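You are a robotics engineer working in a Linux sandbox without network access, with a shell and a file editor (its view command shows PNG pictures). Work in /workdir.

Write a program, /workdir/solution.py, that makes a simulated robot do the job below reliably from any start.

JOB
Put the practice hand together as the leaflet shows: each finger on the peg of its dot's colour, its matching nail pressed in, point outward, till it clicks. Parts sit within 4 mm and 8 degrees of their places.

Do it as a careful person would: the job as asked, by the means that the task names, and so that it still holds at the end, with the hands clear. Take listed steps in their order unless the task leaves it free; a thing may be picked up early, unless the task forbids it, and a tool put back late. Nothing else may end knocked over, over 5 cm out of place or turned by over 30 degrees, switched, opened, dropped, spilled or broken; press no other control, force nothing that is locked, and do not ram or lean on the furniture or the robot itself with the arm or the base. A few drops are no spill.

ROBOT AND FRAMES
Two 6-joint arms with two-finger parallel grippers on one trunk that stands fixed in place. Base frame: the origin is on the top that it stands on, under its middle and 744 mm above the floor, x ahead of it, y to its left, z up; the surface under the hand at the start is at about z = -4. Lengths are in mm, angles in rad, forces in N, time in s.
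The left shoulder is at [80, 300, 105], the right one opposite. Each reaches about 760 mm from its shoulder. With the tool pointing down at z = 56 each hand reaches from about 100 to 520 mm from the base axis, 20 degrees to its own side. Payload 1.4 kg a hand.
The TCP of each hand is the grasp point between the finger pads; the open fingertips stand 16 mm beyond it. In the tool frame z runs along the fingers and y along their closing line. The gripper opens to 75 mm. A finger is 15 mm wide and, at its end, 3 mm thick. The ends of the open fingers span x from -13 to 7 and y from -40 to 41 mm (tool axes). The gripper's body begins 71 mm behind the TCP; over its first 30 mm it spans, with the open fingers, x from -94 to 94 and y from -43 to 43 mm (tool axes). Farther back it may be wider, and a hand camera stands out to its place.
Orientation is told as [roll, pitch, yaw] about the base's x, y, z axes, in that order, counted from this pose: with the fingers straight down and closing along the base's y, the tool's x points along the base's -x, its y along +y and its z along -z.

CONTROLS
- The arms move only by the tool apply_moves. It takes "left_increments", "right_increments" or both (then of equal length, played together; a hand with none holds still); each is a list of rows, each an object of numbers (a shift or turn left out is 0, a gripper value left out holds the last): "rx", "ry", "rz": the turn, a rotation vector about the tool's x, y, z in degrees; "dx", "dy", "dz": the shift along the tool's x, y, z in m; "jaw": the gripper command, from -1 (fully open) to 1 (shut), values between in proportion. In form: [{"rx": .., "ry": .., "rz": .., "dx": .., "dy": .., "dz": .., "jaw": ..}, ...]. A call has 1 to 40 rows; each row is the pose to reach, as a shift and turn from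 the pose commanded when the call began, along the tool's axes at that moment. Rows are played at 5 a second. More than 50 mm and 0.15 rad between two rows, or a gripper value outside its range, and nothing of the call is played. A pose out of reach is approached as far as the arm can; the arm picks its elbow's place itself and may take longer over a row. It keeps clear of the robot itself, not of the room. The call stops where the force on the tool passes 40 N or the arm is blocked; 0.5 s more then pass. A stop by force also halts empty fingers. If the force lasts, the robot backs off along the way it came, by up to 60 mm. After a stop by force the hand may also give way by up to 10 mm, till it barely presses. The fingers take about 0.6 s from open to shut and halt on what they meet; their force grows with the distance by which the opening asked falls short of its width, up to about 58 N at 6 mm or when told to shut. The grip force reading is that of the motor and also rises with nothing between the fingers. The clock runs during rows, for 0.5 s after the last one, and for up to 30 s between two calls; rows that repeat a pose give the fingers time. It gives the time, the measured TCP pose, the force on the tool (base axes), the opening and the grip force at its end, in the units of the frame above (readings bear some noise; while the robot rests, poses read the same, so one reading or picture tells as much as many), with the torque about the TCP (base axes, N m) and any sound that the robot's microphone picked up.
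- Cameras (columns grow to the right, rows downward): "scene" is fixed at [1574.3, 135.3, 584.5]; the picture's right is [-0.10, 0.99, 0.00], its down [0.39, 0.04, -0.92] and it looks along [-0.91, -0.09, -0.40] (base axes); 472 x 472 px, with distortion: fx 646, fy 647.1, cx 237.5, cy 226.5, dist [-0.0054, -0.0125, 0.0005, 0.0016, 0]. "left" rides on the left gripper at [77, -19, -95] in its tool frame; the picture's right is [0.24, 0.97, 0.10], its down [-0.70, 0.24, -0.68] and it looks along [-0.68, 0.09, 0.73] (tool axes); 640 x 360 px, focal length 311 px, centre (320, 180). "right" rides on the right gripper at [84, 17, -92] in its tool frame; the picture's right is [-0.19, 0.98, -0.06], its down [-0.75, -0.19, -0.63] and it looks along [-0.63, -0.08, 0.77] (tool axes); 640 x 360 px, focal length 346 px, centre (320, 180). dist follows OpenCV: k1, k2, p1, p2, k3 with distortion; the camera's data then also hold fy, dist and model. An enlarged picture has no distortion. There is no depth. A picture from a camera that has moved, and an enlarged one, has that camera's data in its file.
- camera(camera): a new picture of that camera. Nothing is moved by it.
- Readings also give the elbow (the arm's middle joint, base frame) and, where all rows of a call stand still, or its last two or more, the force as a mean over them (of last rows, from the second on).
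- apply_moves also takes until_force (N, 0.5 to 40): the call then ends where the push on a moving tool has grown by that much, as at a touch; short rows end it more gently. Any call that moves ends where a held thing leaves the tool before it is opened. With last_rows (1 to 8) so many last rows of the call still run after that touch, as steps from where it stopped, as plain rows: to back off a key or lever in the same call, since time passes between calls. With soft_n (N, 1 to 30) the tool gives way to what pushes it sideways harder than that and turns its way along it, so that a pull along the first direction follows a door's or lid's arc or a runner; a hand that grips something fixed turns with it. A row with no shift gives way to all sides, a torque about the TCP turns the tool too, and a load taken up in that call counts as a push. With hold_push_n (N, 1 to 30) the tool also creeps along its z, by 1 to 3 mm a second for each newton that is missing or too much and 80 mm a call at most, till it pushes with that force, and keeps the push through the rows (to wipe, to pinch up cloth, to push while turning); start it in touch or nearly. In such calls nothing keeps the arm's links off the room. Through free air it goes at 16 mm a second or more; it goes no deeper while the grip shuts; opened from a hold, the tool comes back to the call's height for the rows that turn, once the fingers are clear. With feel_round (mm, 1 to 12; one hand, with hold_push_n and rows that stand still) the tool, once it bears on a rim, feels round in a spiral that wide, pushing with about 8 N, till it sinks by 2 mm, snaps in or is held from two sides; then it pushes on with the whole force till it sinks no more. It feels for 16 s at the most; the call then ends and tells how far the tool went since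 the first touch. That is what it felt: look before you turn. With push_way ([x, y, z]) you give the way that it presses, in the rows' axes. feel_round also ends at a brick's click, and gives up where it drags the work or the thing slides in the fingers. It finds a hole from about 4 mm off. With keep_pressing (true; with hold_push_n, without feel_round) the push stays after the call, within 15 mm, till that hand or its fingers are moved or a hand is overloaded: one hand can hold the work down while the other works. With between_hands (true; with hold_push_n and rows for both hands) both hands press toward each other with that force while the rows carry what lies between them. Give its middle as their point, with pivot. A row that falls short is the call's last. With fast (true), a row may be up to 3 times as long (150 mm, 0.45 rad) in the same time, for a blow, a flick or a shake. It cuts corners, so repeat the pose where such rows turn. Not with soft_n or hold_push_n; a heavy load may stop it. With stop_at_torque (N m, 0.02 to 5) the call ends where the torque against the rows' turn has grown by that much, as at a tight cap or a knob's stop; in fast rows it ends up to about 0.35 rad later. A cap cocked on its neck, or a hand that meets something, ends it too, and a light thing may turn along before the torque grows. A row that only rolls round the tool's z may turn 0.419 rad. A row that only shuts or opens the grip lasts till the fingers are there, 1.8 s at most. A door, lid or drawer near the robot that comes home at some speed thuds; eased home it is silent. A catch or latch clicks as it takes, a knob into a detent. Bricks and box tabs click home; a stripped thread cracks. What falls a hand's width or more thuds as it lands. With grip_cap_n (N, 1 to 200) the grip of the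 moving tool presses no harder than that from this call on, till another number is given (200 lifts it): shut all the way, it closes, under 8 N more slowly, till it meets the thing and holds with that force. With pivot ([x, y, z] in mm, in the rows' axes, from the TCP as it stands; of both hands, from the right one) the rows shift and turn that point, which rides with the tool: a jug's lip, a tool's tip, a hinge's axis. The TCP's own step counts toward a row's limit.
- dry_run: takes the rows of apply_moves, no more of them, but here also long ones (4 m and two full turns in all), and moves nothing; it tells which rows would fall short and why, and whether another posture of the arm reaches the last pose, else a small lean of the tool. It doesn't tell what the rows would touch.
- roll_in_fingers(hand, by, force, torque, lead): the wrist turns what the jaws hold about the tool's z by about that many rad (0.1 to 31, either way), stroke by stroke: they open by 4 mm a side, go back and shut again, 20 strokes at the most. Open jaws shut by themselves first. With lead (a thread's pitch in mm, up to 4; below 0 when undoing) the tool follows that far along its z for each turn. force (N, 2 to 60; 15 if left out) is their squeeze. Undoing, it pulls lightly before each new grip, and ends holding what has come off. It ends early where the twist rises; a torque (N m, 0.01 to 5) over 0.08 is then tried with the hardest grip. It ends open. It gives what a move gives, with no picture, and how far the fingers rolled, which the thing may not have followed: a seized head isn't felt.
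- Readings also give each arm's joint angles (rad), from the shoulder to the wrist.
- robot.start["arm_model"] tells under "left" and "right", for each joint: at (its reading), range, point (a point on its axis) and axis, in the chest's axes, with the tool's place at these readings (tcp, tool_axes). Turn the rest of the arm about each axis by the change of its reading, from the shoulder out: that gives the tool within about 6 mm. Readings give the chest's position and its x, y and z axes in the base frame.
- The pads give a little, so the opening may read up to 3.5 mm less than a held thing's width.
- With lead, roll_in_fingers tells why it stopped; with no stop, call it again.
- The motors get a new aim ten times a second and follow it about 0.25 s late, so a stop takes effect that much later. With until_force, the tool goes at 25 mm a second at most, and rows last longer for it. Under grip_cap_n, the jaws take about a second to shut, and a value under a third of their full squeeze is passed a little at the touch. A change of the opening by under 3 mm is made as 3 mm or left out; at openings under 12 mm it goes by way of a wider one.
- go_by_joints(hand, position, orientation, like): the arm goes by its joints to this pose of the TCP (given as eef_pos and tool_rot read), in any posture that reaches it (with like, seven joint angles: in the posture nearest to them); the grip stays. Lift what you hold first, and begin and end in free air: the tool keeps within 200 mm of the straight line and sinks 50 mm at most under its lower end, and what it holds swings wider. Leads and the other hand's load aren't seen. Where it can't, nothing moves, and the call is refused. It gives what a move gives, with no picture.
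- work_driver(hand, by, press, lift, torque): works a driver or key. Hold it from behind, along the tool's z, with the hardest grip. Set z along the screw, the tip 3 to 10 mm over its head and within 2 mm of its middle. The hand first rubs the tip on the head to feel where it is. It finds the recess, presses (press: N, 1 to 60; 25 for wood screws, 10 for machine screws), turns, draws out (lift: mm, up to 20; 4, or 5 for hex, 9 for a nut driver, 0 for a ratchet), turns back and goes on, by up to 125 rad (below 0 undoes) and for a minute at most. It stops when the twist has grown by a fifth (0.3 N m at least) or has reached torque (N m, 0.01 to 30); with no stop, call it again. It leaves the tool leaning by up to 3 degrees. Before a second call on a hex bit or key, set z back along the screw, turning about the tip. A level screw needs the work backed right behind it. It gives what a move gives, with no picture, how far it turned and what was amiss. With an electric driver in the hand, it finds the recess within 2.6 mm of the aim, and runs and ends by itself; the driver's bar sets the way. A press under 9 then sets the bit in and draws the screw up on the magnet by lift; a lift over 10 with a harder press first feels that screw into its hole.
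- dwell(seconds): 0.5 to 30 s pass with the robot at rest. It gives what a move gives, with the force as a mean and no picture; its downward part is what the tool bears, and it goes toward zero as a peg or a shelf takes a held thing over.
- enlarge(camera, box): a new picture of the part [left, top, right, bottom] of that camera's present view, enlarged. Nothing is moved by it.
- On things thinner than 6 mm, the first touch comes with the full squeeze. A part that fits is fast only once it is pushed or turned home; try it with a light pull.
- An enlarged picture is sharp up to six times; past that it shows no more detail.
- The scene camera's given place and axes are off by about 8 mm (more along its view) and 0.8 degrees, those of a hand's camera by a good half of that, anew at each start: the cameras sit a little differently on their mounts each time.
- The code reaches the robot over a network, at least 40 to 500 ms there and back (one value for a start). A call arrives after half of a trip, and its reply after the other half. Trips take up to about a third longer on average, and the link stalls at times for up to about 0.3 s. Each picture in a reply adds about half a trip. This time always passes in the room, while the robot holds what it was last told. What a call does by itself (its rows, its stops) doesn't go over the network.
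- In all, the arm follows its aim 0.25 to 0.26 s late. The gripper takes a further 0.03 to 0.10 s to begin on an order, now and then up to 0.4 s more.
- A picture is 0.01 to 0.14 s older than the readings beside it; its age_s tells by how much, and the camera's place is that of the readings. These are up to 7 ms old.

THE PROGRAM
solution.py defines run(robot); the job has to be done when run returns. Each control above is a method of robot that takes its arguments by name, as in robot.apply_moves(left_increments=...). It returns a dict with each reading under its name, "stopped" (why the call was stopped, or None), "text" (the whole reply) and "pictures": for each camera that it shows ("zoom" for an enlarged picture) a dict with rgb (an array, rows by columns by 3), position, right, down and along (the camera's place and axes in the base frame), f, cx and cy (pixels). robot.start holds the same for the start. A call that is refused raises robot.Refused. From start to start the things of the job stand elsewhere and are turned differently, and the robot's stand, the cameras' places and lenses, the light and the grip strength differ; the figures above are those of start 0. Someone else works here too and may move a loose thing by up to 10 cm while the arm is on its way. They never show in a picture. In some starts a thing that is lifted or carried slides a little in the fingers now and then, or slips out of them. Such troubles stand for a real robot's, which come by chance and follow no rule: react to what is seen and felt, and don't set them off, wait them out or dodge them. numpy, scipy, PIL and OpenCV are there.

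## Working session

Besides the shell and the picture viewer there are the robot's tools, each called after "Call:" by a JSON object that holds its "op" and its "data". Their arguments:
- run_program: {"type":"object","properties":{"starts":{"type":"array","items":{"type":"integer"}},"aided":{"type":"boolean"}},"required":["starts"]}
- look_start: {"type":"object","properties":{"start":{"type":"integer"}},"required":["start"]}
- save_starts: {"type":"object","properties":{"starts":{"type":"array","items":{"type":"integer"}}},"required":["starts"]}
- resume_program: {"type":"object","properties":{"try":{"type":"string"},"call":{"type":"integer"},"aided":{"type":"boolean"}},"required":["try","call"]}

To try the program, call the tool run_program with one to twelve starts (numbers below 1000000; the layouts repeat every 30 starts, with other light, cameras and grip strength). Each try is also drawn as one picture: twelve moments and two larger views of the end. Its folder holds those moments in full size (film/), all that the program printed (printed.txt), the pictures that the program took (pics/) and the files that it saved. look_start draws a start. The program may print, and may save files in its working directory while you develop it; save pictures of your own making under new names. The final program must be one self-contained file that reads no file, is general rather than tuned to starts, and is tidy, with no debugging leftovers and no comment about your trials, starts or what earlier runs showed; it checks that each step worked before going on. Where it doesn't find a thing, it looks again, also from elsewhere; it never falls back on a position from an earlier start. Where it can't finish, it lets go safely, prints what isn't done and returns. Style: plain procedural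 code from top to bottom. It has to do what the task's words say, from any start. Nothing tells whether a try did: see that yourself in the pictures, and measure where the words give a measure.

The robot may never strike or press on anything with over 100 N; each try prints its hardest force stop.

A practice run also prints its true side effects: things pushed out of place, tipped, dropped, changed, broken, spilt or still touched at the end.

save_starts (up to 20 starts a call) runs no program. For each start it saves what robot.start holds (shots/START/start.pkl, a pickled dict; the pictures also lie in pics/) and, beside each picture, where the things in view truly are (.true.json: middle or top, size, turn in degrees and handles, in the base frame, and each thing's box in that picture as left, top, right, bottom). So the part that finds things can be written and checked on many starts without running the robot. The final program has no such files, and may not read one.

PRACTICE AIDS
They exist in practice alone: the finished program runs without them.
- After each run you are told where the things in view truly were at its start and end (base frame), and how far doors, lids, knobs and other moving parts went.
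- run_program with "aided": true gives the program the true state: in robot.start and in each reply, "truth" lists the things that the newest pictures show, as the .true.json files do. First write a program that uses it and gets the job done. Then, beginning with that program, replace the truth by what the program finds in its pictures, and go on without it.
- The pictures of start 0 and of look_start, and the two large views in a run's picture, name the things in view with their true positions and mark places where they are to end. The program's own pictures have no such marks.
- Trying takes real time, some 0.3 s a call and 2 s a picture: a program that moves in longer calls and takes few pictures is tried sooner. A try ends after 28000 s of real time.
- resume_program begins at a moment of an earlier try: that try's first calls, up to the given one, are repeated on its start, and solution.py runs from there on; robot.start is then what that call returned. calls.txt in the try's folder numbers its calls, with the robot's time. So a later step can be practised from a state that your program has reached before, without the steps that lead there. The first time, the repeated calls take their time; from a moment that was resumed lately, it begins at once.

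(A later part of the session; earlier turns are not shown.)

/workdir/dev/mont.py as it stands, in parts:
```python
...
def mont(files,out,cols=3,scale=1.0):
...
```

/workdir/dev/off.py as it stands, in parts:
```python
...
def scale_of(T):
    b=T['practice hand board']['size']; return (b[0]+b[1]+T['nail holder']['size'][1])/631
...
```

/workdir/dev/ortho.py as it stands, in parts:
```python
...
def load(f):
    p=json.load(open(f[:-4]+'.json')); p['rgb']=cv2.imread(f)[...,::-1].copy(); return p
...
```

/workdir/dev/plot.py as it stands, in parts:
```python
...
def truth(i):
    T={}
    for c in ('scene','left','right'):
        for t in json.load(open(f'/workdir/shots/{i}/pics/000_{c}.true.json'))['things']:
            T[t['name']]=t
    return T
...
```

```bash
cd /workdir && cat dev/x0.py dev/kin.py
```

```text
import numpy as np, time, pickle
from scipy.spatial.transform import Rotation as Rot
DOWN=np.diag([-1.,1,-1])
def pose(R,p):
    T=np.eye(4);T[:3,:3]=R;T[:3,3]=p;return T
def read_pose(r,h):
    return pose(Rot.from_euler('xyz',r[h+'_tool_rot']).as_matrix()@DOWN,r[h+'_eef_pos'])
def rows_to(A,B,jaw=None,step=30,n=None):
    D=np.linalg.inv(A)@B
    rv=Rot.from_matrix(D[:3,:3]).as_rotvec(); d=D[:3,3]
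    n=n or int(max(1,np.ceil(np.linalg.norm(d)/step),np.ceil(np.linalg.norm(rv)/0.12)))
    rows=[]
    for k in range(1,n+1):
        a=np.degrees(rv)*k/n; s=d*k/n/1000
        rows.append(dict(rx=a[0],ry=a[1],rz=a[2],dx=s[0],dy=s[1],dz=s[2]))
        if jaw is not None: rows[-1]['jaw']=jaw
    return rows
def P(x,y,z,yaw=0,pitch=0,roll=0):
    return pose(Rot.from_euler('xyz',np.radians([roll,pitch,yaw])).as_matrix()@DOWN,[x,y,z])
def goj(robot,h,T):
    return robot.go_by_joints(hand=h,position=list(T[:3,3]),orientation=list(Rot.from_matrix(T[:3,:3]@DOWN).as_euler('xyz')))
def show(r,h,tag=''):
    print(tag,r['clock'],r[h+'_eef_pos'],r[h+'_tool_rot'],'F',r[h+'_wrist_force'],'w',r[h+'_grip_width'],r[h+'_gripper_force'],r[h+'_joint angles'],r['stopped'])
LOG=[]
def snap(robot,h,pts=(),tag=''):
    r=robot.dwell(seconds=0.5)
    p=robot.camera(camera=h)['pictures'][h]
    e=dict(tag=tag,h=h,r={k:v for k,v in r.items() if k not in('pictures','text')},pics=[p])
    R=np.c_[p['right'],p['down'],p['along']]
    for X,half in pts:
        c=R.T@(np.array(X)-p['position']); u=p['f']*c[0]/c[2]+320; v=p['f']*c[1]/c[2]+180
        hh=min(180,max(30,p['f']*half/c[2])); hw=hh*16/9
        u=np.clip(u,hw,640-hw); v=np.clip(v,hh,360-hh)
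        e['pics'].append(robot.enlarge(camera=h,box=[int(u-hw),int(v-hh),int(u+hw),int(v+hh)])['pictures']['zoom'])
    LOG.append(e)
def jaw(robot,h,w,**k):
    return robot.apply_moves(**{h+'_increments':[dict(jaw=1-2*w/75)]*2},**k)
def save():
    pickle.dump(LOG,open('log.pkl','wb'))
def mount(start,h):
    p=start['pictures'][h]
    return np.linalg.inv(read_pose(start,h))@pose(np.c_[p['right'],p['down'],p['along']],p['position'])
def view(M,X,yaw,tilt,d,zmin):
    T=P(0,0,0,yaw,tilt); C=T@M; ray=C[:3,:3]@np.array([0,-0.27,1]); ray/=np.linalg.norm(ray)
    d=max(d,(zmin+C[2,3]-X[2])/-ray[2])
    T[:3,3]=np.array(X)-d*ray-C[:3,3]
    return T
import numpy as np
from scipy.spatial.transform import Rotation as Rot
def unit(v):
    return v/np.linalg.norm(v)
def arm_geometry(start,hand):
    m=start['arm_model'][hand]
    pt=np.array(m['point'])+[0,0,start['chest position'][2]]; ax=np.array(m['axis']); q=np.array(m['at'])
    R=np.array(m['tool_axes']).T; tcp=np.array(m['tcp'])+[0,0,start['chest position'][2]]
    wrist=pt[6]+ax[6]*((pt[5]-pt[6])@ax[6])
    a=dict(foot=pt[0][:2],out=np.linalg.norm(pt[1][:2]-pt[0][:2]),height=pt[1][2],upper=np.linalg.norm(pt[3]-pt[1]),fore=np.linalg.norm(pt[4]-pt[3]),neck=np.linalg.norm(wrist-pt[4]),wrist=R.T@(wrist-tcp))
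    T=np.eye(4);T[:3,:3]=R;T[:3,3]=tcp
    g,_=posture(a,T)
    idx=[0,1,3,4,5,6]
    a['sign']=np.sign([ax[0][2],1,1,1,ax[5][:2]@unit(pt[4][:2]-pt[0][:2]),ax[6][2]])
    a['zero']=g-a['sign']*q[idx]
    a['range']=np.sort(a['zero'][:,None]+a['sign'][:,None]*np.array(m['range'])[idx],axis=1)
    return a
def posture(a,T):
    """angles: azimuth, shoulder (from vertical), elbow bend, wrist pitch, wrist side, roll"""
    R=T[:3,:3]; W=T[:3,3]+R@a['wrist']
    az=np.arctan2(W[1]-a['foot'][1],W[0]-a['foot'][0])
    e=np.array([np.cos(az),np.sin(az),0]); n=np.array([-e[1],e[0],0])
    z=R[:,2]; side=np.arcsin(np.clip(z@n,-1,1)); u=unit(z-(z@n)*n)
    S=np.r_[a['foot'],a['height']]+a['out']*e; K=W-a['neck']*u
    d=np.linalg.norm(K-S); U,F=a['upper'],a['fore']
    if d>U+F: return None,None
    sh=np.arctan2((K-S)@e,(K-S)[2])-np.arccos(np.clip((U*U+d*d-F*F)/(2*U*d),-1,1))
    el=np.pi-np.arccos(np.clip((U*U+F*F-d*d)/(2*U*F),-1,1))
    pitch=np.pi-np.arctan2(u@e,-u[2])-sh-el
    f=np.cross(u,n); y0=np.cross(f,z)
    roll=np.arctan2(-R[:,0]@y0,-R[:,0]@f)
    E=S+U*(np.sin(sh)*e+[0,0,np.cos(sh)])
    return np.array([az,sh,el,pitch,side,roll]),np.array([S,E,K,W])
def forward(a,g):
    Rz=Rot.from_rotvec([0,0,g[0]]).as_matrix(); p=np.r_[a['foot'],a['height']]+a['out']*Rz[:,0]; R=Rz
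    for k,L in ((1,a['upper']),(2,a['fore']),(3,a['neck'])):
        R=R@Rot.from_rotvec([0,g[k],0]).as_matrix(); p=p+L*R[:,2]
    R=R@Rot.from_rotvec([-g[4],0,0]).as_matrix()@Rot.from_rotvec([0,0,-g[5]]).as_matrix()
    T=np.eye(4);T[:3,:3]=R;T[:3,3]=p-R@a['wrist'];return T
def feasible(a,T,m=0.05):
    g,_=posture(a,T)
    return g is not None and (g>a['range'][:,0]+m).all() and (g<a['range'][:,1]-m).all() and g[2]>0.35
```

```bash
cd /workdir && cat dev/edge.py dev/shapes.py
```

```text
import numpy as np, cv2
from scipy.spatial import ConvexHull
from scipy.spatial.transform import Rotation as Rot
STUFF = {'table':(170,145,185),'black':(45,45,48),'jaw':(35,35,36),'skin':(210,150,110),'slot':(80,45,25),'grey':(185,185,185),'white':(220,215,210),
         'red':(190,25,30),'yellow':(220,175,25),'teal':(25,150,135),'blue':(35,70,190),'purple':(95,35,160)}
NAMES=list(STUFF)
def tones(rgb):
    v=np.log(np.asarray(rgb,np.float32)+14)
    return np.stack([(v[...,0]-v[...,2])*0.707,(v[...,0]+v[...,2]-2*v[...,1])*0.408,v.mean(-1)*0.6],-1)
TONE=tones([STUFF[n] for n in NAMES])
def piece(v,stuff,weight=1.0,lead=0.0):
    v=np.asarray(v,float); eq=np.unique(ConvexHull(v).equations.round(5),axis=0)
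    return dict(v=v,faces=eq,stuff=NAMES.index(stuff),weight=weight,lead=lead)
def pixels(pic,c):
    return c[...,:2]/np.maximum(c[...,2:],1.0)*pic['f']+[pic['cx']-0.5,pic['cy']-0.5]
def outline(pic,things,step=4.0,gap=2.5):
    """things: list of (pieces, 4x4 part->camera incl. scale)"""
    H,W=pic['rgb'].shape[:2]; seen=[]; rows=[]
    for t,(pieces,M) in enumerate(things):
        for k,p in enumerate(pieces):
            c=p['v']@M[:3,:3].T+M[:3,3]
            if c[:,2].max()<15: continue
            uv=pixels(pic,c); lo,hi=uv.min(0),uv.max(0)
            if hi[0]<0 or hi[1]<0 or lo[0]>W or lo[1]>H: continue
            seen.append((t,p,np.linalg.inv(M),lo,hi))
            if p['weight']==0: continue
            i=cv2.convexHull(uv.astype(np.float32),returnPoints=False)[:,0]; j=np.roll(i,-1)
            d=uv[j]-uv[i]; L=np.linalg.norm(d,axis=1)+1e-9; Le=np.where((c[i,2]>10)&(c[j,2]>10),L,0); cum=np.r_[0,np.cumsum(Le)]
            s=np.arange(step/2,cum[-1],step); e=np.searchsorted(cum,s,side='right')-1; a=(s-cum[e])/L[e]
            u=uv[i[e]]+a[:,None]*d[e]; n=np.c_[d[e,1],-d[e,0]]/L[e,None]
            a=a*c[i[e],2]/(a*c[i[e],2]+(1-a)*c[j[e],2])
            z=c[i[e],2]*(1-a)+c[j[e],2]*a
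            r=np.c_[u,n,z,a,i[e],j[e],np.tile([t,k,p['stuff'],p['weight']],(len(s),1))]
            rows.append(r[(u[:,0]>4)&(u[:,0]<W-5)&(u[:,1]>4)&(u[:,1]<H-5)])
    r=np.vstack(rows) if rows else np.zeros((0,12))
    probe=np.vstack([r[:,:2]-1.5*r[:,2:4],r[:,:2]+0.3*r[:,2:4],r[:,:2]+gap*r[:,2:4]])
    ray=np.c_[(probe-[pic['cx']-0.5,pic['cy']-0.5])/pic['f'],np.ones(len(probe))]
    depth=np.full(len(probe),1e5); stuff=np.zeros(len(probe),int); owner=np.full(len(probe),-1)
    for t,p,Mi,lo,hi in seen:
        m=np.flatnonzero(((probe>=lo)&(probe<=hi)).all(1))
        if not len(m): continue
        den=ray[m]@(p['faces'][:,:3]@Mi[:3,:3]).T; at=-(p['faces']@Mi[:,3])/np.where(den==0,1e-12,den)
        near=np.where(den<0,at,0).max(1); far=np.where(den>=0,at,1e9).min(1)
        hit=(near<far)&(near-p['lead']<depth[m]); m=m[hit]
        depth[m]=near[hit]-p['lead']; stuff[m]=p['stuff']; owner[m]=t
    depth,stuff,owner=(x.reshape(3,-1) for x in (depth,stuff,owner))
    ok=(owner[0]==r[:,8])&(stuff[0]==r[:,10])&(stuff[1]!=stuff[0])&(stuff[1]==stuff[2])
    return r[ok],stuff[2][ok]
def edges(pic,r,out,reach):
    if 'tone' not in pic:
        pic['soft']=cv2.GaussianBlur(pic['rgb'].astype(np.float32),(0,0),0.8); pic['tone']=tones(pic['soft'])
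    reach=int(reach); s=np.arange(-reach-4,reach+5,dtype=np.float32)
    mx=(r[:,0:1]+s*r[:,2:3]).astype(np.float32); my=(r[:,1:2]+s*r[:,3:4]).astype(np.float32)
    prof=cv2.remap(pic['tone'],mx,my,cv2.INTER_LINEAR,borderMode=cv2.BORDER_REPLICATE)
    rgb=cv2.remap(pic['soft'],mx,my,cv2.INTER_LINEAR,borderMode=cv2.BORDER_REPLICATE)
    d=TONE[r[:,10].astype(int)]-TONE[out]; size=np.linalg.norm(d,axis=1)
    g=np.einsum('nsk,nk->ns',prof,d/size[:,None]**2)
    fall=(g[:,1:-7]+g[:,2:-6]+g[:,3:-5]-g[:,5:-3]-g[:,6:-2]-g[:,7:-1])/3
    k=np.argmax(fall*(1-0.4*(s[4:-4]/reach)**2),1); N=np.arange(len(r)); strength=fall[N,k]
    w=rgb[N[:,None],k[:,None]+np.arange(9)]
    e=w[:,1:3].mean(1)-w[:,6:8].mean(1); h=np.einsum('nsk,nk->ns',w,e)
    sl=h[:,:-2]-h[:,2:]; m=np.argmax(sl[:,1:-1],1)+1
    a,b,c=sl[N,m-1],sl[N,m],sl[N,m+1]
    off=k-reach+m-3+np.clip(0.5*(a-c)/np.minimum(a-2*b+c,-1e-6),-1,1)
    good=(strength>0.2)&(size>0.25)&(k>0)&(k<2*reach)
    return off,np.where(good,np.minimum(strength/0.5,1),0),size>0.25
import numpy as np
COL=['red','yellow','teal','blue','purple']
def ring(y,w,lo,hi,p=2.6,n=20,x=0.0):
    a=np.arange(n)*2*np.pi/n; c,s=np.cos(a),np.sin(a)
    return np.c_[x+w*np.sign(c)*np.abs(c)**(2/p),np.full(n,y),(lo+hi)/2+(hi-lo)/2*np.sign(s)*np.abs(s)**(2/p)]
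def slab(levels):
    return np.array([(i*x,j*y,z) for x,y,z in levels for i in(-1,1) for j in(-1,1)],float)
def rbox(x,y,z0,z1,r):
    d=np.array([(1,0,0),(0,1,0),(0,0,1),(1,1,0),(1,0,1),(0,1,1),(1,1,1)],float); d/=np.linalg.norm(d,axis=1)[:,None]
    return np.vstack([(np.array([x-r,y-r,(z1-z0)/2-r])+r*d)*[i,j,k]+[0,0,(z0+z1)/2] for i in(-1,1) for j in(-1,1) for k in(-1,1)])
def place(v,x,y,yaw,z=0):
    a=np.radians(yaw); return v@np.array([[np.cos(a),np.sin(a),0],[-np.sin(a),np.cos(a),0],[0,0,1]])+[x,y,z]
def loft(R): return [np.vstack(R[i:i+2]) for i in range(len(R)-1)]
# name: (value, sigma)
P0=dict(
 plate=([103,115,8,1.5],[.001,.03,1,.5]),
 pegs=([[45,41,52],[23,-3,15],[-1,-8,3],[-25,-5,-9],[-49,4,-23]],[3,3,5]),
 peg=([3,8,6,8,1.2,1.2],1),
 palm=([[20,38,8,22,-12],[28,44,8,30,-12],[50,43,8,38,-13],[70,42,8,42,-11],[90,32,8,45,-12],[103,28,8,46,-12]],[4,4,2,4,3]),
 cuff=([-11,107,33,8,52,4],[2,2,2,2,.1,1]),
 flen=([63,81,93,86,67],.02), fwid=([10.5,9,9.25,8.75,8],.05), knuckle=([34,43,50,46,35],3),
 root=([[0,.72,2.5,16],[4,.96,0,19.3],[12,1,0,19.7],[26,.95,0,18.3]],[[.01,.1,2,2],[1,.05,.5,1],[3,.001,.05,.2],[4,.05,.1,1]]),
 mid=([[-5,.93,0,17.3],[0,.98,0,18],[4,.9,0,16.3]],[[2,.05,.1,1],[.01,.05,.1,1],[2,.05,.1,1]]),
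 tip=([[20,.88,0,15.8],[17,.86,0,13],[6,.84,0,13],[2,.68,1.5,12],[0,.35,4,10]],[[1.5,.05,.1,1],[1.5,.05,.1,1],[1.5,.05,.5,1],[1,.1,1.5,1.5],[.01,.15,2,2]]),
 fp=([2.8],.5), dot=([12,4.2,19.9,19.2],[1,.3,.15,.3]), slot=([9,2.2,4.7,12.3],[1,.3,.5,1]),
 nwid=([8.55,7.4,7.5,7.2,6.55],.08),
 nail=([[15,.55,5,7],[13,.85,5,8.3],[9,1,5,9.2],[1,1,5,9.3],[-7,.85,5,8.8],[-12.5,.55,5,7.6],[-15,.22,5,6.3]],[[.01,.15,.5,1],[1,.1,.5,1],[2,.03,.3,.5],[2,.03,.3,.1],[2,.1,.5,1],[1,.15,.7,1],[.01,.15,1,1]]),
 np_=([2.6],.6),
 seats=([[-23.35,-4.5],[-23.35,67.5],[-23.35,-76.5],[23.35,31.5],[23.35,-40.5]],.1),
 hold=([45,97.5,3,0.8,13],[.03,.03,1,.3,.1]), ped=([7.5,4.2,7,18],[1,1,1,.1]),
 jaw=([[16,-7,1,0,1.5],[14,-9,3,0,2.6],[0,-20,7,.5,6],[-30,-55,5,2,20],[-50,-70,3,3,28],[-72,-75,-20,3,28]],[[.01,3,3,.3,1],[1,3,3,.3,1],[6,6,4,1,3],[8,15,8,2,6],[8,15,8,2,8],[3,15,10,3,8]]),
)
def board(P):
    a=P['plate']; g=P['peg']; z=a[2]
    out=[(rbox(a[0],a[1],0,z,a[3]),'black',.4,0)]
    for c,(x,y,yaw) in zip(COL,P['pegs']):
        out.append((place(slab([(g[0],g[1],z),(g[0],g[1],z+g[2]),(g[0]-g[4],g[1]-g[5],z+g[3])]),x,y,yaw),c,1,0))
    out+=[(v,'skin',.15,0) for v in loft([ring(y,w,lo,hi,3,20,x) for y,w,lo,hi,x in P['palm']])]
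    c=P['cuff']; out.append((rbox(c[2],c[3],z,c[4],c[5])+[c[0],c[1],0],'white',.1,0))
    return out
def finger(P,i):
    L=P['flen'][i]; W=P['fwid'][i]
    rows=[r for r in P['root']]+[r+[P['knuckle'][i],0,0,0] for r in P['mid']]+[np.r_[L-r[0],r[1:]] for r in P['tip']]
    out=[(v,'skin',.6,0) for v in loft([ring(L/2-y,w*W,lo,hi,P['fp'][0]) for y,w,lo,hi in rows])]
    d=P['dot']; a=np.arange(20)*np.pi/10
    out.append((np.vstack([np.c_[d[1]*np.cos(a),L/2-d[0]+d[1]*np.sin(a),a*0+z] for z in d[2:]]),COL[i],1,2))
    s=P['slot']; out.append((slab([(s[1],s[2],s[3]),(s[1],s[2],s[3]-.02)])+[0,s[0]-L/2,0],'slot',.6,3))
    return out
def nail(P,i):
    return [(np.vstack([ring(y,w*P['nwid'][i],lo,hi,P['np_'][0],16) for y,w,lo,hi in P['nail']]),COL[i],1,0)]
def holder(P):
    h=P['hold']; q=P['ped']; out=[(rbox(h[0],h[1],0,h[2],h[3]),'grey',.3,0)]
    for i,(x,y) in enumerate(P['seats']):
        out.append((slab([(q[1],q[2],h[2]),(q[1],q[2],q[3])])+[x,y+q[0],0],'grey',0,0))
        v,c,w,l=nail(P,i)[0]; out.append((v+[x,y,h[4]],c,w,l))
    return out
def jaws(P,width):
    out=[]
    for s in (-1,1):
        R=[np.array([(x0,yi,z),(x1,yi,z),(x0,yo,z),(x1,yo,z)]) for z,x0,x1,yi,yo in P['jaw']]
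        out+=[((v+[0,width/2,0])*[1,s,1],'jaw',1,0) for v in loft(R)]
    return out
```

```bash
cd /workdir && cat dev/off.py dev/ortho.py dev/mont.py; cat solution.py | tail -150
```

```text
from ortho import *
from edge import *
import shapes as S, os
import scipy.sparse as sp
np.set_printoptions(precision=2,suppress=True,linewidth=200)
def twist(d): return pose(Rot.from_rotvec(d[3:]).as_matrix(),d[:3])
def loadP():
    P={k:np.array(v[0],float) for k,v in S.P0.items()}
    if os.path.exists('/workdir/dev/P.pkl'):
        for k,v in pickle.load(open('/workdir/dev/P.pkl','rb')).items():
            if k in P and P[k].shape==v.shape: P[k]=v
    return P
def saveP(P): pickle.dump(P,open('/workdir/dev/P.pkl','wb'))
def build(fn,P,mute=False): return [piece(v,c,0 if mute else w,l) for v,c,w,l in fn(P)]
def bundle(views,objs,P,free,sched,step=5,draw=None):
    """views: dict(C0,C,sig(6),pivot,pics,objs(list of keys),mask(list of (fn,M cam))); objs: key->dict(fn,T0,T,sig,s)"""
    idx={};n=0
    for k in free: idx[k]=n; n+=P[k].size
    ns=n
    for k in objs: idx['o',k]=n; n+=6
    for k in range(len(views)): idx['v',k]=n; n+=6
    for reach in sched:
        for o in objs.values():
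            raw=o['fn'](P); o['pieces']=[piece(*x) for x in raw]; o['V']=np.vstack([x[0] for x in raw]); o['off']=np.cumsum([0]+[len(x[0]) for x in raw]); o['dV']=[];o['dI']=[]
            for k in free:
                for j in range(P[k].size):
                    P[k].flat[j]+=1e-4; d=(np.vstack([x[0] for x in o['fn'](P)])-o['V'])/1e-4; P[k].flat[j]-=1e-4
                    if np.abs(d).max()>1e-6: o['dV'].append(d); o['dI'].append(idx[k]+j)
            o['dV']=np.array(o['dV']).reshape(-1,len(o['V']),3)
        H=np.zeros((n,n)); g=np.zeros(n); allr=[]
        for vi,v in enumerate(views):
            Ci=np.linalg.inv(v['C']); v['res']=[]
            if 'mp' not in v: v['mp']=[(build(fn,P,True),M) for fn,M in v.get('mask',[])]
            things=[(objs[k]['pieces'],Ci@objs[k]['T']@np.diag([objs[k]['s']]*3+[1])) for k in v['objs']]+v['mp']
            for pic in v['pics']:
                r,out=outline(pic,things,step)
                pic['dr']=None
                if not len(r): continue
                zoom=pic['f']/320; R=max(3,reach*zoom)
                off,w,_=edges(pic,r,out,R)
                sg=np.hypot(0.5,0.1*pic['f']/r[:,4]); c=np.maximum(sg*1.5,R*0.35 if reach>2 else 0)
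                w=w*r[:,11]**2/sg**2/(1+(off/c)**2)**2*0.1
                pic['dr']=(r,off,w)
                for t,k in enumerate(v['objs']):
                    m=(r[:,8]==t)&(w>0)
                    if not m.any(): continue
                    o=objs[k]; q=r[m]; i=o['off'][q[:,9].astype(int)]+q[:,6].astype(int); j=o['off'][q[:,9].astype(int)]+q[:,7].astype(int); a=q[:,5:6]
                    X=(o['V'][i]*(1-a)+o['V'][j]*a)*o['s']; M=Ci@o['T']; cc=X@M[:3,:3].T+M[:3,3]
                    gc=pic['f']/cc[:,2:]*np.c_[q[:,2:4],-(q[:,2:4]*cc[:,:2]).sum(1)/cc[:,2]]; go=gc@M[:3,:3]
                    Js=np.einsum('pnk,nk->np',o['dV'][:,i]*(1-a)+o['dV'][:,j]*a,go)*o['s']
                    J=np.c_[Js,go,np.cross(X,go),-gc,-np.cross(cc,gc)]
                    I=np.r_[o['dI'],idx['o',k]+np.arange(6),idx['v',vi]+np.arange(6)].astype(int)
                    ww=w[m]*np.where((X[:,2]<4.5)&(out[m]==0)&(q[:,10]!=2),0.15,1)
                    H[np.ix_(I,I)]+=J.T@(J*ww[:,None]); g[I]+=J.T@(ww*off[m]); v['res'].append(off[m]*cc[:,2]/pic['f'])
            v['res']=np.concatenate(v['res']) if v['res'] else np.zeros(1); allr.append(v['res'])
        for k in free:
            sg=np.broadcast_to(np.array(S.P0[k][1],float),P[k].shape).ravel(); I=idx[k]+np.arange(P[k].size)
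            H[I,I]+=1/sg**2; g[I]+=(np.array(S.P0[k][0],float)-P[k]).ravel()/sg**2
        for key,T,T0,sg,piv in [(('o',k),o['T'],o['T0'],o['sig'],np.zeros(3)) for k,o in objs.items()]+[(('v',k),v['C'],v['C0'],v['sig'],v['pivot']) for k,v in enumerate(views)]:
            D=np.linalg.inv(T)@T0; e=np.r_[D[:3,:3]@piv+D[:3,3]-piv,Rot.from_matrix(D[:3,:3]).as_rotvec()]; I=idx[key]+np.arange(6)
            J=np.eye(6); J[:3,3:]=np.cross(np.eye(3),piv).T; J/=np.array(sg)[:,None]
            H[np.ix_(I,I)]+=J.T@J; g[I]+=J.T@(e/sg)
        d=np.linalg.solve(H,g)
        for k in free: P[k]+=d[idx[k]:idx[k]+P[k].size].reshape(P[k].shape)
        for k,o in objs.items(): o['T']=o['T']@twist(d[idx['o',k]:][:6])
        for k,v in enumerate(views): v['C']=v['C']@twist(d[idx['v',k]:][:6])
    a=np.abs(np.concatenate(allr)); print('reach',reach,'n',len(a),'med mm %.3f'%np.median(a),'p90 %.3f'%np.percentile(a,90))
    return {k:np.sqrt(np.diag(np.linalg.inv(H)))[idx[k]:idx[k]+P[k].size].reshape(P[k].shape) for k in free}
def drawn(pic):
    im=pic['rgb'][...,::-1].copy()
    if pic.get('dr') is None: return im
    r,off,w=pic['dr']
    for q,o,ww in zip(r,off,w):
        c=(0,0,255) if ww==0 else (0,255,0) if abs(o)<1.5 else (255,255,0)
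        cv2.line(im,(int(round(q[0])),int(round(q[1]))),(int(round(q[0]+o*q[2]*(ww>0))),int(round(q[1]+o*q[3]*(ww>0)))),c,1)
    return im
FN=dict(zip(S.COL,['practice thumb','practice index finger','practice middle finger','practice ring finger','practice little finger']))
def scale_of(T):
    b=T['practice hand board']['size']; return (b[0]+b[1]+T['nail holder']['size'][1])/631
def world(T):
    s=scale_of(T); sig=[.3,.3,.3,1e-4,1e-4,.005]; O={}
    def add(k,fn,t): O[k]=dict(fn=fn,T=tpose(t),T0=tpose(t),sig=sig,s=s)
    add('board',S.board,T['practice hand board']); add('holder',S.holder,T['nail holder'])
    for i,c in enumerate(S.COL):
        if FN[c] in T: add(c,lambda P,i=i:S.finger(P,i),T[FN[c]])
    return O
def mkview(e,keys):
    C=cam(e['pics'][0]); h=e['h']; T=read_pose(e['r'],h); M=np.linalg.inv(C)@T; w=e['r'][h+'_grip_width']
    return dict(C=C.copy(),C0=C,sig=[8,8,8,.06,.06,.06],pivot=M[:3,3],pics=e['pics'],objs=keys,mask=[(lambda P:S.jaws(P,w),M)],T=T,h=h,e=e)
import sys; sys.path.insert(0,'/workdir/dev')
from x0 import *; from mont import mont; from plot import truth
import cv2, json
def load(f):
    p=json.load(open(f[:-4]+'.json')); p['rgb']=cv2.imread(f)[...,::-1].copy(); return p
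def cam(p): return pose(np.c_[p['right'],p['down'],p['along']],p['position'])
def tpose(t): return pose(Rot.from_euler('z',t['yaw'],degrees=True).as_matrix(),t['centre'][:2]+[t['foot_top_z'][0]])
def ortho(p,C,T,z,xr,yr,k,s=1,grid=10,plane='xy'):
    xs=np.arange(xr[0],xr[1],1/k); ys=np.arange(yr[1],yr[0],-1/k); X,Y=np.meshgrid(xs,ys)
    Q=np.stack([X,Y,X*0+z] if plane=='xy' else [X*0+z,X,Y] if plane=='yz' else [X,X*0+z,Y],-1)*s; M=np.linalg.inv(C)@T; c=Q@M[:3,:3].T+M[:3,3]
    im=cv2.remap(p['rgb'][...,::-1],(p['f']*c[...,0]/c[...,2]+p['cx']-.5).astype('f4'),(p['f']*c[...,1]/c[...,2]+p['cy']-.5).astype('f4'),cv2.INTER_CUBIC).copy()
    for x in range(int(np.ceil(xr[0]/grid))*grid,xr[1],grid):
        cv2.putText(im,str(x),(int((x-xr[0])*k)-8,10),0,0.33,(0,255,255))
        for y in range(int(np.ceil(yr[0]/grid))*grid,yr[1],grid):
            cv2.circle(im,(int((x-xr[0])*k),int((yr[1]-y)*k)),1,(0,255,0),-1); cv2.putText(im,str(y),(0,int((yr[1]-y)*k)+3),0,0.33,(0,255,255))
    return im
import sys, cv2, numpy as np
def mont(files,out,cols=3,scale=1.0):
    ims=[]
    for f in files:
        im=cv2.imread(f) if isinstance(f,str) else f.copy()
        if scale!=1: im=cv2.resize(im,None,fx=scale,fy=scale,interpolation=cv2.INTER_AREA if scale<1 else cv2.INTER_CUBIC)
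        if isinstance(f,str): cv2.putText(im,f.split('/')[-1][:-4],(3,12),0,0.4,(0,255,255),1)
        ims.append(im)
    h=max(i.shape[0] for i in ims); w=max(i.shape[1] for i in ims)
    cols=min(cols,len(ims))
    rows=(len(ims)+cols-1)//cols
    M=np.zeros((rows*h,cols*w,3),np.uint8)
    for k,i in enumerate(ims): M[k//cols*h:k//cols*h+i.shape[0],k%cols*w:k%cols*w+i.shape[1]]=i
    cv2.imwrite(out,M)
if __name__=='__main__':
    mont(sys.argv[3:],'/workdir/pics/m.png',int(sys.argv[1]),float(sys.argv[2]))
import numpy as np, time, pickle
from scipy.spatial.transform import Rotation as Rot
DOWN=np.diag([-1.,1,-1])
def pose(R,p):
    T=np.eye(4);T[:3,:3]=R;T[:3,3]=p;return T
def read_pose(r,h):
    return pose(Rot.from_euler('xyz',r[h+'_tool_rot']).as_matrix()@DOWN,r[h+'_eef_pos'])
def rows_to(A,B,jaw=None,step=30,n=None):
    D=np.linalg.inv(A)@B
    rv=Rot.from_matrix(D[:3,:3]).as_rotvec(); d=D[:3,3]
    n=n or int(max(1,np.ceil(np.linalg.norm(d)/step),np.ceil(np.linalg.norm(rv)/0.12)))
    rows=[]
    for k in range(1,n+1):
        a=np.degrees(rv)*k/n; s=d*k/n/1000
        rows.append(dict(rx=a[0],ry=a[1],rz=a[2],dx=s[0],dy=s[1],dz=s[2]))
        if jaw is not None: rows[-1]['jaw']=jaw
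    return rows
def P(x,y,z,yaw=0,pitch=0,roll=0):
    return pose(Rot.from_euler('xyz',np.radians([roll,pitch,yaw])).as_matrix()@DOWN,[x,y,z])
def goj(robot,h,T):
    return robot.go_by_joints(hand=h,position=list(T[:3,3]),orientation=list(Rot.from_matrix(T[:3,:3]@DOWN).as_euler('xyz')))
def show(r,h,tag=''):
    print(tag,r['clock'],r[h+'_eef_pos'],r[h+'_tool_rot'],'F',r[h+'_wrist_force'],'w',r[h+'_grip_width'],r[h+'_gripper_force'],r[h+'_joint angles'],r['stopped'])
LOG=[]
def snap(robot,h,pts=(),tag=''):
    r=robot.dwell(seconds=0.5)
    p=robot.camera(camera=h)['pictures'][h]
    e=dict(tag=tag,h=h,r={k:v for k,v in r.items() if k not in('pictures','text')},pics=[p])
    R=np.c_[p['right'],p['down'],p['along']]
    for X,half in pts:
        c=R.T@(np.array(X)-p['position']); u=p['f']*c[0]/c[2]+320; v=p['f']*c[1]/c[2]+180
        hh=min(180,max(30,p['f']*half/c[2])); hw=hh*16/9
        u=np.clip(u,hw,640-hw); v=np.clip(v,hh,360-hh)
        e['pics'].append(robot.enlarge(camera=h,box=[int(u-hw),int(v-hh),int(u+hw),int(v+hh)])['pictures']['zoom'])
    LOG.append(e)
def jaw(robot,h,w,**k):
    return robot.apply_moves(**{h+'_increments':[dict(jaw=1-2*w/75)]*2},**k)
def save():
    pickle.dump(LOG,open('log.pkl','wb'))
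def mount(start,h):
    p=start['pictures'][h]
    return np.linalg.inv(read_pose(start,h))@pose(np.c_[p['right'],p['down'],p['along']],p['position'])
def view(M,X,yaw,tilt,d,zmin):
    T=P(0,0,0,yaw,tilt); C=T@M; ray=C[:3,:3]@np.array([0,-0.27,1]); ray/=np.linalg.norm(ray)
    d=max(d,(zmin+C[2,3]-X[2])/-ray[2])
    T[:3,3]=np.array(X)-d*ray-C[:3,3]
    return T
import numpy as np
from scipy.spatial.transform import Rotation as Rot
def unit(v):
    return v/np.linalg.norm(v)
def arm_geometry(start,hand):
    m=start['arm_model'][hand]
    pt=np.array(m['point'])+[0,0,start['chest position'][2]]; ax=np.array(m['axis']); q=np.array(m['at'])
    R=np.array(m['tool_axes']).T; tcp=np.array(m['tcp'])+[0,0,start['chest position'][2]]
    wrist=pt[6]+ax[6]*((pt[5]-pt[6])@ax[6])
    a=dict(foot=pt[0][:2],out=np.linalg.norm(pt[1][:2]-pt[0][:2]),height=pt[1][2],upper=np.linalg.norm(pt[3]-pt[1]),fore=np.linalg.norm(pt[4]-pt[3]),neck=np.linalg.norm(wrist-pt[4]),wrist=R.T@(wrist-tcp))
    T=np.eye(4);T[:3,:3]=R;T[:3,3]=tcp
    g,_=posture(a,T)
    idx=[0,1,3,4,5,6]
    a['sign']=np.sign([ax[0][2],1,1,1,ax[5][:2]@unit(pt[4][:2]-pt[0][:2]),ax[6][2]])
    a['zero']=g-a['sign']*q[idx]
    a['range']=np.sort(a['zero'][:,None]+a['sign'][:,None]*np.array(m['range'])[idx],axis=1)
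    return a
def posture(a,T):
    """angles: azimuth, shoulder (from vertical), elbow bend, wrist pitch, wrist side, roll"""
    R=T[:3,:3]; W=T[:3,3]+R@a['wrist']
    az=np.arctan2(W[1]-a['foot'][1],W[0]-a['foot'][0])
    e=np.array([np.cos(az),np.sin(az),0]); n=np.array([-e[1],e[0],0])
    z=R[:,2]; side=np.arcsin(np.clip(z@n,-1,1)); u=unit(z-(z@n)*n)
    S=np.r_[a['foot'],a['height']]+a['out']*e; K=W-a['neck']*u
    d=np.linalg.norm(K-S); U,F=a['upper'],a['fore']
    if d>U+F: return None,None
    sh=np.arctan2((K-S)@e,(K-S)[2])-np.arccos(np.clip((U*U+d*d-F*F)/(2*U*d),-1,1))
    el=np.pi-np.arccos(np.clip((U*U+F*F-d*d)/(2*U*F),-1,1))
    pitch=np.pi-np.arctan2(u@e,-u[2])-sh-el
    f=np.cross(u,n); y0=np.cross(f,z)
    roll=np.arctan2(-R[:,0]@y0,-R[:,0]@f)
    E=S+U*(np.sin(sh)*e+[0,0,np.cos(sh)])
    return np.array([az,sh,el,pitch,side,roll]),np.array([S,E,K,W])
def forward(a,g):
    Rz=Rot.from_rotvec([0,0,g[0]]).as_matrix(); p=np.r_[a['foot'],a['height']]+a['out']*Rz[:,0]; R=Rz
    for k,L in ((1,a['upper']),(2,a['fore']),(3,a['neck'])):
        R=R@Rot.from_rotvec([0,g[k],0]).as_matrix(); p=p+L*R[:,2]
    R=R@Rot.from_rotvec([-g[4],0,0]).as_matrix()@Rot.from_rotvec([0,0,-g[5]]).as_matrix()
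    T=np.eye(4);T[:3,:3]=R;T[:3,3]=p-R@a['wrist'];return T
def feasible(a,T,m=0.05):
    g,_=posture(a,T)
    return g is not None and (g>a['range'][:,0]+m).all() and (g<a['range'][:,1]-m).all() and g[2]>0.35
CMD={}; A={}
def play(robot,h,path,**k):
    for i in range(0,len(path),40):
        rows=[rows_to(CMD[h],T,n=1)[0] for T in path[i:i+40]]
        r=robot.apply_moves(**{h+'_increments':rows},**k); CMD[h]=path[i:i+40][-1].copy()
        if r['stopped'] or 'out of reach' in r['text']:
            print('STOP',r['text'][-300:]); CMD[h]=read_pose(r,h); goj(robot,h,CMD[h]); break
    return r
def jpath(a,T0,T1):
    g0,g1=posture(a,T0)[0],posture(a,T1)[0]; d=g1-g0
    n=int(max(abs(d[0])+abs(d[5])+abs(d[1:4].sum())+abs(d[4]),1.5*abs(d[:3]).max())/0.1)+1
    return [forward(a,g0+d*k/n) for k in range(1,n+1)]
def up(T,z=100):
    T=T.copy(); T[2,3]=max(T[2,3],z); return T
def travel(robot,h,T):
    a=A[h]; return play(robot,h,jpath(a,CMD[h],up(CMD[h]))+jpath(a,up(CMD[h]),up(T))+jpath(a,up(T),T))
def setup(robot):
    for h in ('left','right'):
        A[h]=arm_geometry(robot.start,h); CMD[h]=read_pose(robot.start,h); goj(robot,h,CMD[h])
def run(robot):
    s=robot.start; TR={t['name']:t for t in s['truth']}; setup(robot); M={h:mount(s,h) for h in A}; home=dict(CMD)
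    def loc(n,x,y,z):
        t=TR[n]; a=np.radians(t['yaw']); return np.array([t['centre'][0]+x*np.cos(a)-y*np.sin(a),t['centre'][1]+x*np.sin(a)+y*np.cos(a),t['foot_top_z'][0]+z])
    lx=TR['leaflet']['centre'][0]-95
    def visit(h,X,views,zmin,pts,tag):
        az=np.degrees(np.arctan2(X[1]-A[h]['foot'][1],X[0]-60))
        for yaw,tilt,d in views:
            T=view(M[h],X,az+yaw,tilt,d,zmin)
            back=T@[-94,0,-71,1]
            if not feasible(A[h],T) or not feasible(A[h],up(T)) or back[0]>lx or T[0,3]>lx-25 or (T@M[h])[0,3]>lx-10 or np.linalg.norm((T@M[h])[:2,3]-A[h]['foot'])<130 or np.linalg.norm(T[:2,3])<200: print('skip',tag,yaw,tilt); continue
            travel(robot,h,T); snap(robot,h,pts,tag); LOG[-1]['cmd']=CMD[h]
    for h in A:
        for w in (75,40,18,0):
            jaw(robot,h,w); snap(robot,h,[((CMD[h]@[0,0,8,1])[:3],25 if w>30 else 15)],'jaw')
        jaw(robot,h,75)
    B='practice hand board'
    for h in A:
        visit(h,loc(B,0,0,15),[(-110,0,130),(-80,-30,130),(-50,-10,130),(-20,-40,130),(0,-15,180),(30,-35,130),(50,-10,130),(80,-30,130),(110,0,130)],75,[(loc(B,-10,-5,17),30),(loc(B,45,35,17),22)],'board')
        visit(h,loc(B,0,-70,15),[(-100,10,130),(-45,-30,130),(0,0,130),(45,-30,130),(100,10,130)],55,[(loc(B,-10,-5,17),35)],'board')
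        travel(robot,h,home[h])
    for k,c in enumerate(('red','yellow','teal','blue','purple')):
        X=TR[c+' false nail']['centre']
        visit('right',X,[(-110,-15,120),(-85+k*10,-30,120),(-30,10,120),(k*10-20,-20,120),(0,0,120),(90-k*10,-30,120),(110,20,120)],45,[(X,18)],'nail '+c)
    travel(robot,'right',home['right'])
    for n in TR:
        if 'finger' in n or 'thumb' in n:
            L=TR[n]['size'][1]
            visit('left',TR[n]['centre'],[(-110,-15,120),(-70,-25,120),(-40,10,120),(0,-25,120),(35,0,120),(70,-25,120),(110,20,120)],45,[(loc(n,0,L/3,12),24),(loc(n,0,-L/3,12),24)],n)
    save()
```

```bash
cd /workdir; cat dev/t.py; cat dev/plot.py | head -30; ls shots/0 shots/0/pics; ls runs/010_start7 | head; cat runs/010_start7/printed.txt | tail -30 | cut -c1-200
```

```text
from off import *
P=loadP()
L=pickle.load(open('runs/008_start4/log.pkl','rb'))
ims=[]
for k in (0,1):
    O=world(truth(4)); s=O['board']['s']; O['board']['sig']=[.01]*3+[1e-4]*3
    T=tpose(dict(centre=[281,-57.5,0],yaw=-68.5,foot_top_z=[18 if k==0 else 14.5]))
    O['yellow'].update(T=T.copy(),T0=T,sig=[3,3,3,.03,.03,.03])
    e=L[k]; v=mkview(e,['board','yellow']); v['pics']=e['pics'][:1]
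    bundle([v],O,P,[],[30,25,20,15,10,8,5,3]); v['pics']=e['pics']; bundle([v],O,P,[],[3,2,1,1])
    G=O['board']['T']@pose(Rot.from_euler('z',19,degrees=True).as_matrix(),np.r_[P['pegs'][1][:2],P['plate'][2]]*s)
    D=np.linalg.inv(G)@O['yellow']['T']; print(D@[0,26.5*s,0,1],np.degrees(Rot.from_matrix(D[:3,:3]).as_rotvec()))
    D=v['C']@np.linalg.inv(v['C0']); print((D@v['T'])[:3,3]-v['T'][:3,3],np.degrees(Rot.from_matrix(D[:3,:3]).as_rotvec()))
    ims+=[drawn(p) for p in e['pics']]
mont(ims,'pics/m.png',2,1)
import cv2, numpy as np, json, pickle
def truth(i):
    T={}
    for c in ('scene','left','right'):
        for t in json.load(open(f'/workdir/shots/{i}/pics/000_{c}.true.json'))['things']:
            T[t['name']]=t
    return T
if __name__=='__main__':
  ims=[]
  for i in range(30):
    T=truth(i)
    s=pickle.load(open(f'shots/{i}/start.pkl','rb'))
    im=np.full((290,320,3),255,np.uint8)
    P=lambda x,y:(int(160-y*0.3),int(270-x*0.3))
    for y in (300,-300):
        cv2.circle(im,P(60,y),8,(0,0,0),-1); cv2.circle(im,P(60,y),int(500*.3),(200,200,200),1)
    cv2.circle(im,P(0,0),12,(0,0,0),-1)
    for n,t in T.items():
        c=t['centre'];a=np.radians(t['yaw']);sx,sy=t['size'][:2]
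        pts=[P(c[0]+u*sx/2*np.cos(a)-v*sy/2*np.sin(a),c[1]+u*sx/2*np.sin(a)+v*sy/2*np.cos(a)) for u,v in((1,1),(1,-1),(-1,-1),(-1,1))]
        col=(0,0,255) if 'finger' in n or 'thumb' in n else (255,0,0) if 'nail' in n else (0,140,0) if 'leaf' in n else (0,0,0)
        cv2.polylines(im,[np.array(pts)],True,col,1)
        if 'board' in n: cv2.line(im,P(*c[:2]),P(c[0]-100*np.sin(a),c[1]+100*np.cos(a)),col,2)
    cv2.putText(im,str(i),(5,15),0,0.5,(0,0,0)); cv2.rectangle(im,(0,0),(319,289),(0,0,0))
    ims.append(im)
  cv2.imwrite('pics/lay.png',np.vstack([np.hstack(ims[r*6:r*6+6]) for r in range(5)]))
  for i in range(40):
    T=truth(i); s=pickle.load(open(f'shots/{i}/start.pkl','rb')); p=s['pictures']['scene']
    b=T.get('practice hand board');h=T.get('nail holder');l=T.get('leaflet')
    print(i,len(T),p['position'],p['f'],p['rgb'].shape[:2],p.get('model'),'head' if 'head pan, tilt' in s else '',b['centre'],b['size'],b['yaw'],b['foot_top_z'],h and (h['centre'],h['yaw'],h['size']),l and (l['centre'],l['yaw'],l['size']))
shots/0:
pics
start.pkl

shots/0/pics:
000_left.json
000_left.png
000_left.true.json
000_right.json
000_right.png
000_right.true.json
000_scene.json
000_scene.png
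000_scene.true.json
calls.txt
film
film.png
log.pkl
pics
printed.txt
solution.py
skip board 0 0
skip board 0 0
skip nail red -30 10
skip nail yellow -30 10
skip nail yellow 0 0
skip practice thumb 0 -25
skip practice index finger -110 -15
skip practice index finger -40 10
skip practice index finger 35 0
skip practice little finger -110 -15
skip practice little finger -40 10
skip practice little finger 35 0
```

View /workdir/start0/pics/000_scene.png

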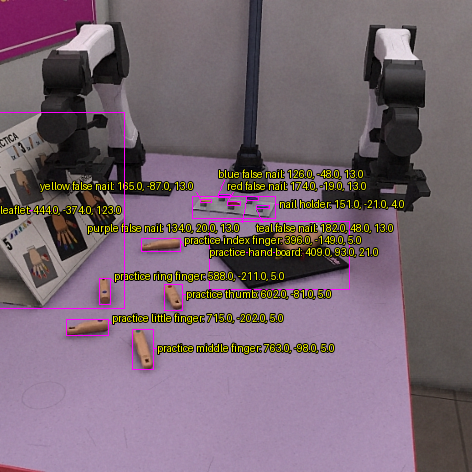

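```bash
cd /workdir && cat > dev/t.py <<'E'
from off import *
for s in (7,9,17,11):
    L=pickle.load(open(f'runs/010_start{s}/log.pkl','rb'))
    from collections import Counter
    print(s,len(L),Counter((e['tag'],e['h']) for e in L), scale_of(truth(s)))
L=pickle.load(open('runs/010_start17/log.pkl','rb'))
mont([p['rgb'][...,::-1] for e in L[:4] for p in e['pics']],'pics/m.png',2,1)
E
python3 dev/t.py
```

```text
7 94 Counter({('board', 'left'): 13, ('board', 'right'): 13, ('nail teal', 'right'): 7, ('nail blue', 'right'): 7, ('nail purple', 'right'): 7, ('practice middle finger', 'left'): 7, ('practice ring finger', 'left'): 7, ('nail red', 'right'): 6, ('practice thumb', 'left'): 6, ('nail yellow', 'right'): 5, ('jaw', 'left'): 4, ('jaw', 'right'): 4, ('practice index finger', 'left'): 4, ('practice little finger', 'left'): 4}) 1.05229793977813
9 84 Counter({('board', 'right'): 14, ('board', 'left'): 12, ('nail red', 'right'): 7, ('nail blue', 'right'): 7, ('nail purple', 'right'): 7, ('practice index finger', 'left'): 7, ('nail yellow', 'right'): 6, ('practice ring finger', 'left'): 6, ('nail teal', 'right'): 5, ('practice little finger', 'left'): 5, ('jaw', 'left'): 4, ('jaw', 'right'): 4}) 1.0554675118858954
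17 91 Counter({('board', 'left'): 14, ('board', 'right'): 14, ('nail red', 'right'): 7, ('nail yellow', 'right'): 7, ('nail blue', 'right'): 7, ('practice middle finger', 'left'): 7, ('practice index finger', 'left'): 6, ('nail teal', 'right'): 5, ('practice little finger', 'left'): 5, ('jaw', 'left'): 4, ('jaw', 'right'): 4, ('nail purple', 'right'): 4, ('practice thumb', 'left'): 4, ('practice ring finger', 'left'): 3}) 0.9698890649762282
11 76 Counter({('board', 'left'): 13, ('board', 'right'): 7, ('nail teal', 'right'): 7, ('practice index finger', 'left'): 7, ('nail red', 'right'): 6, ('nail purple', 'right'): 6, ('practice ring finger', 'left'): 6, ('nail yellow', 'right'): 5, ('nail blue', 'right'): 5, ('jaw', 'left'): 4, ('jaw', 'right'): 4, ('practice thumb', 'left'): 3, ('practice middle finger', 'left'): 3}) 0.9904912836767037
```

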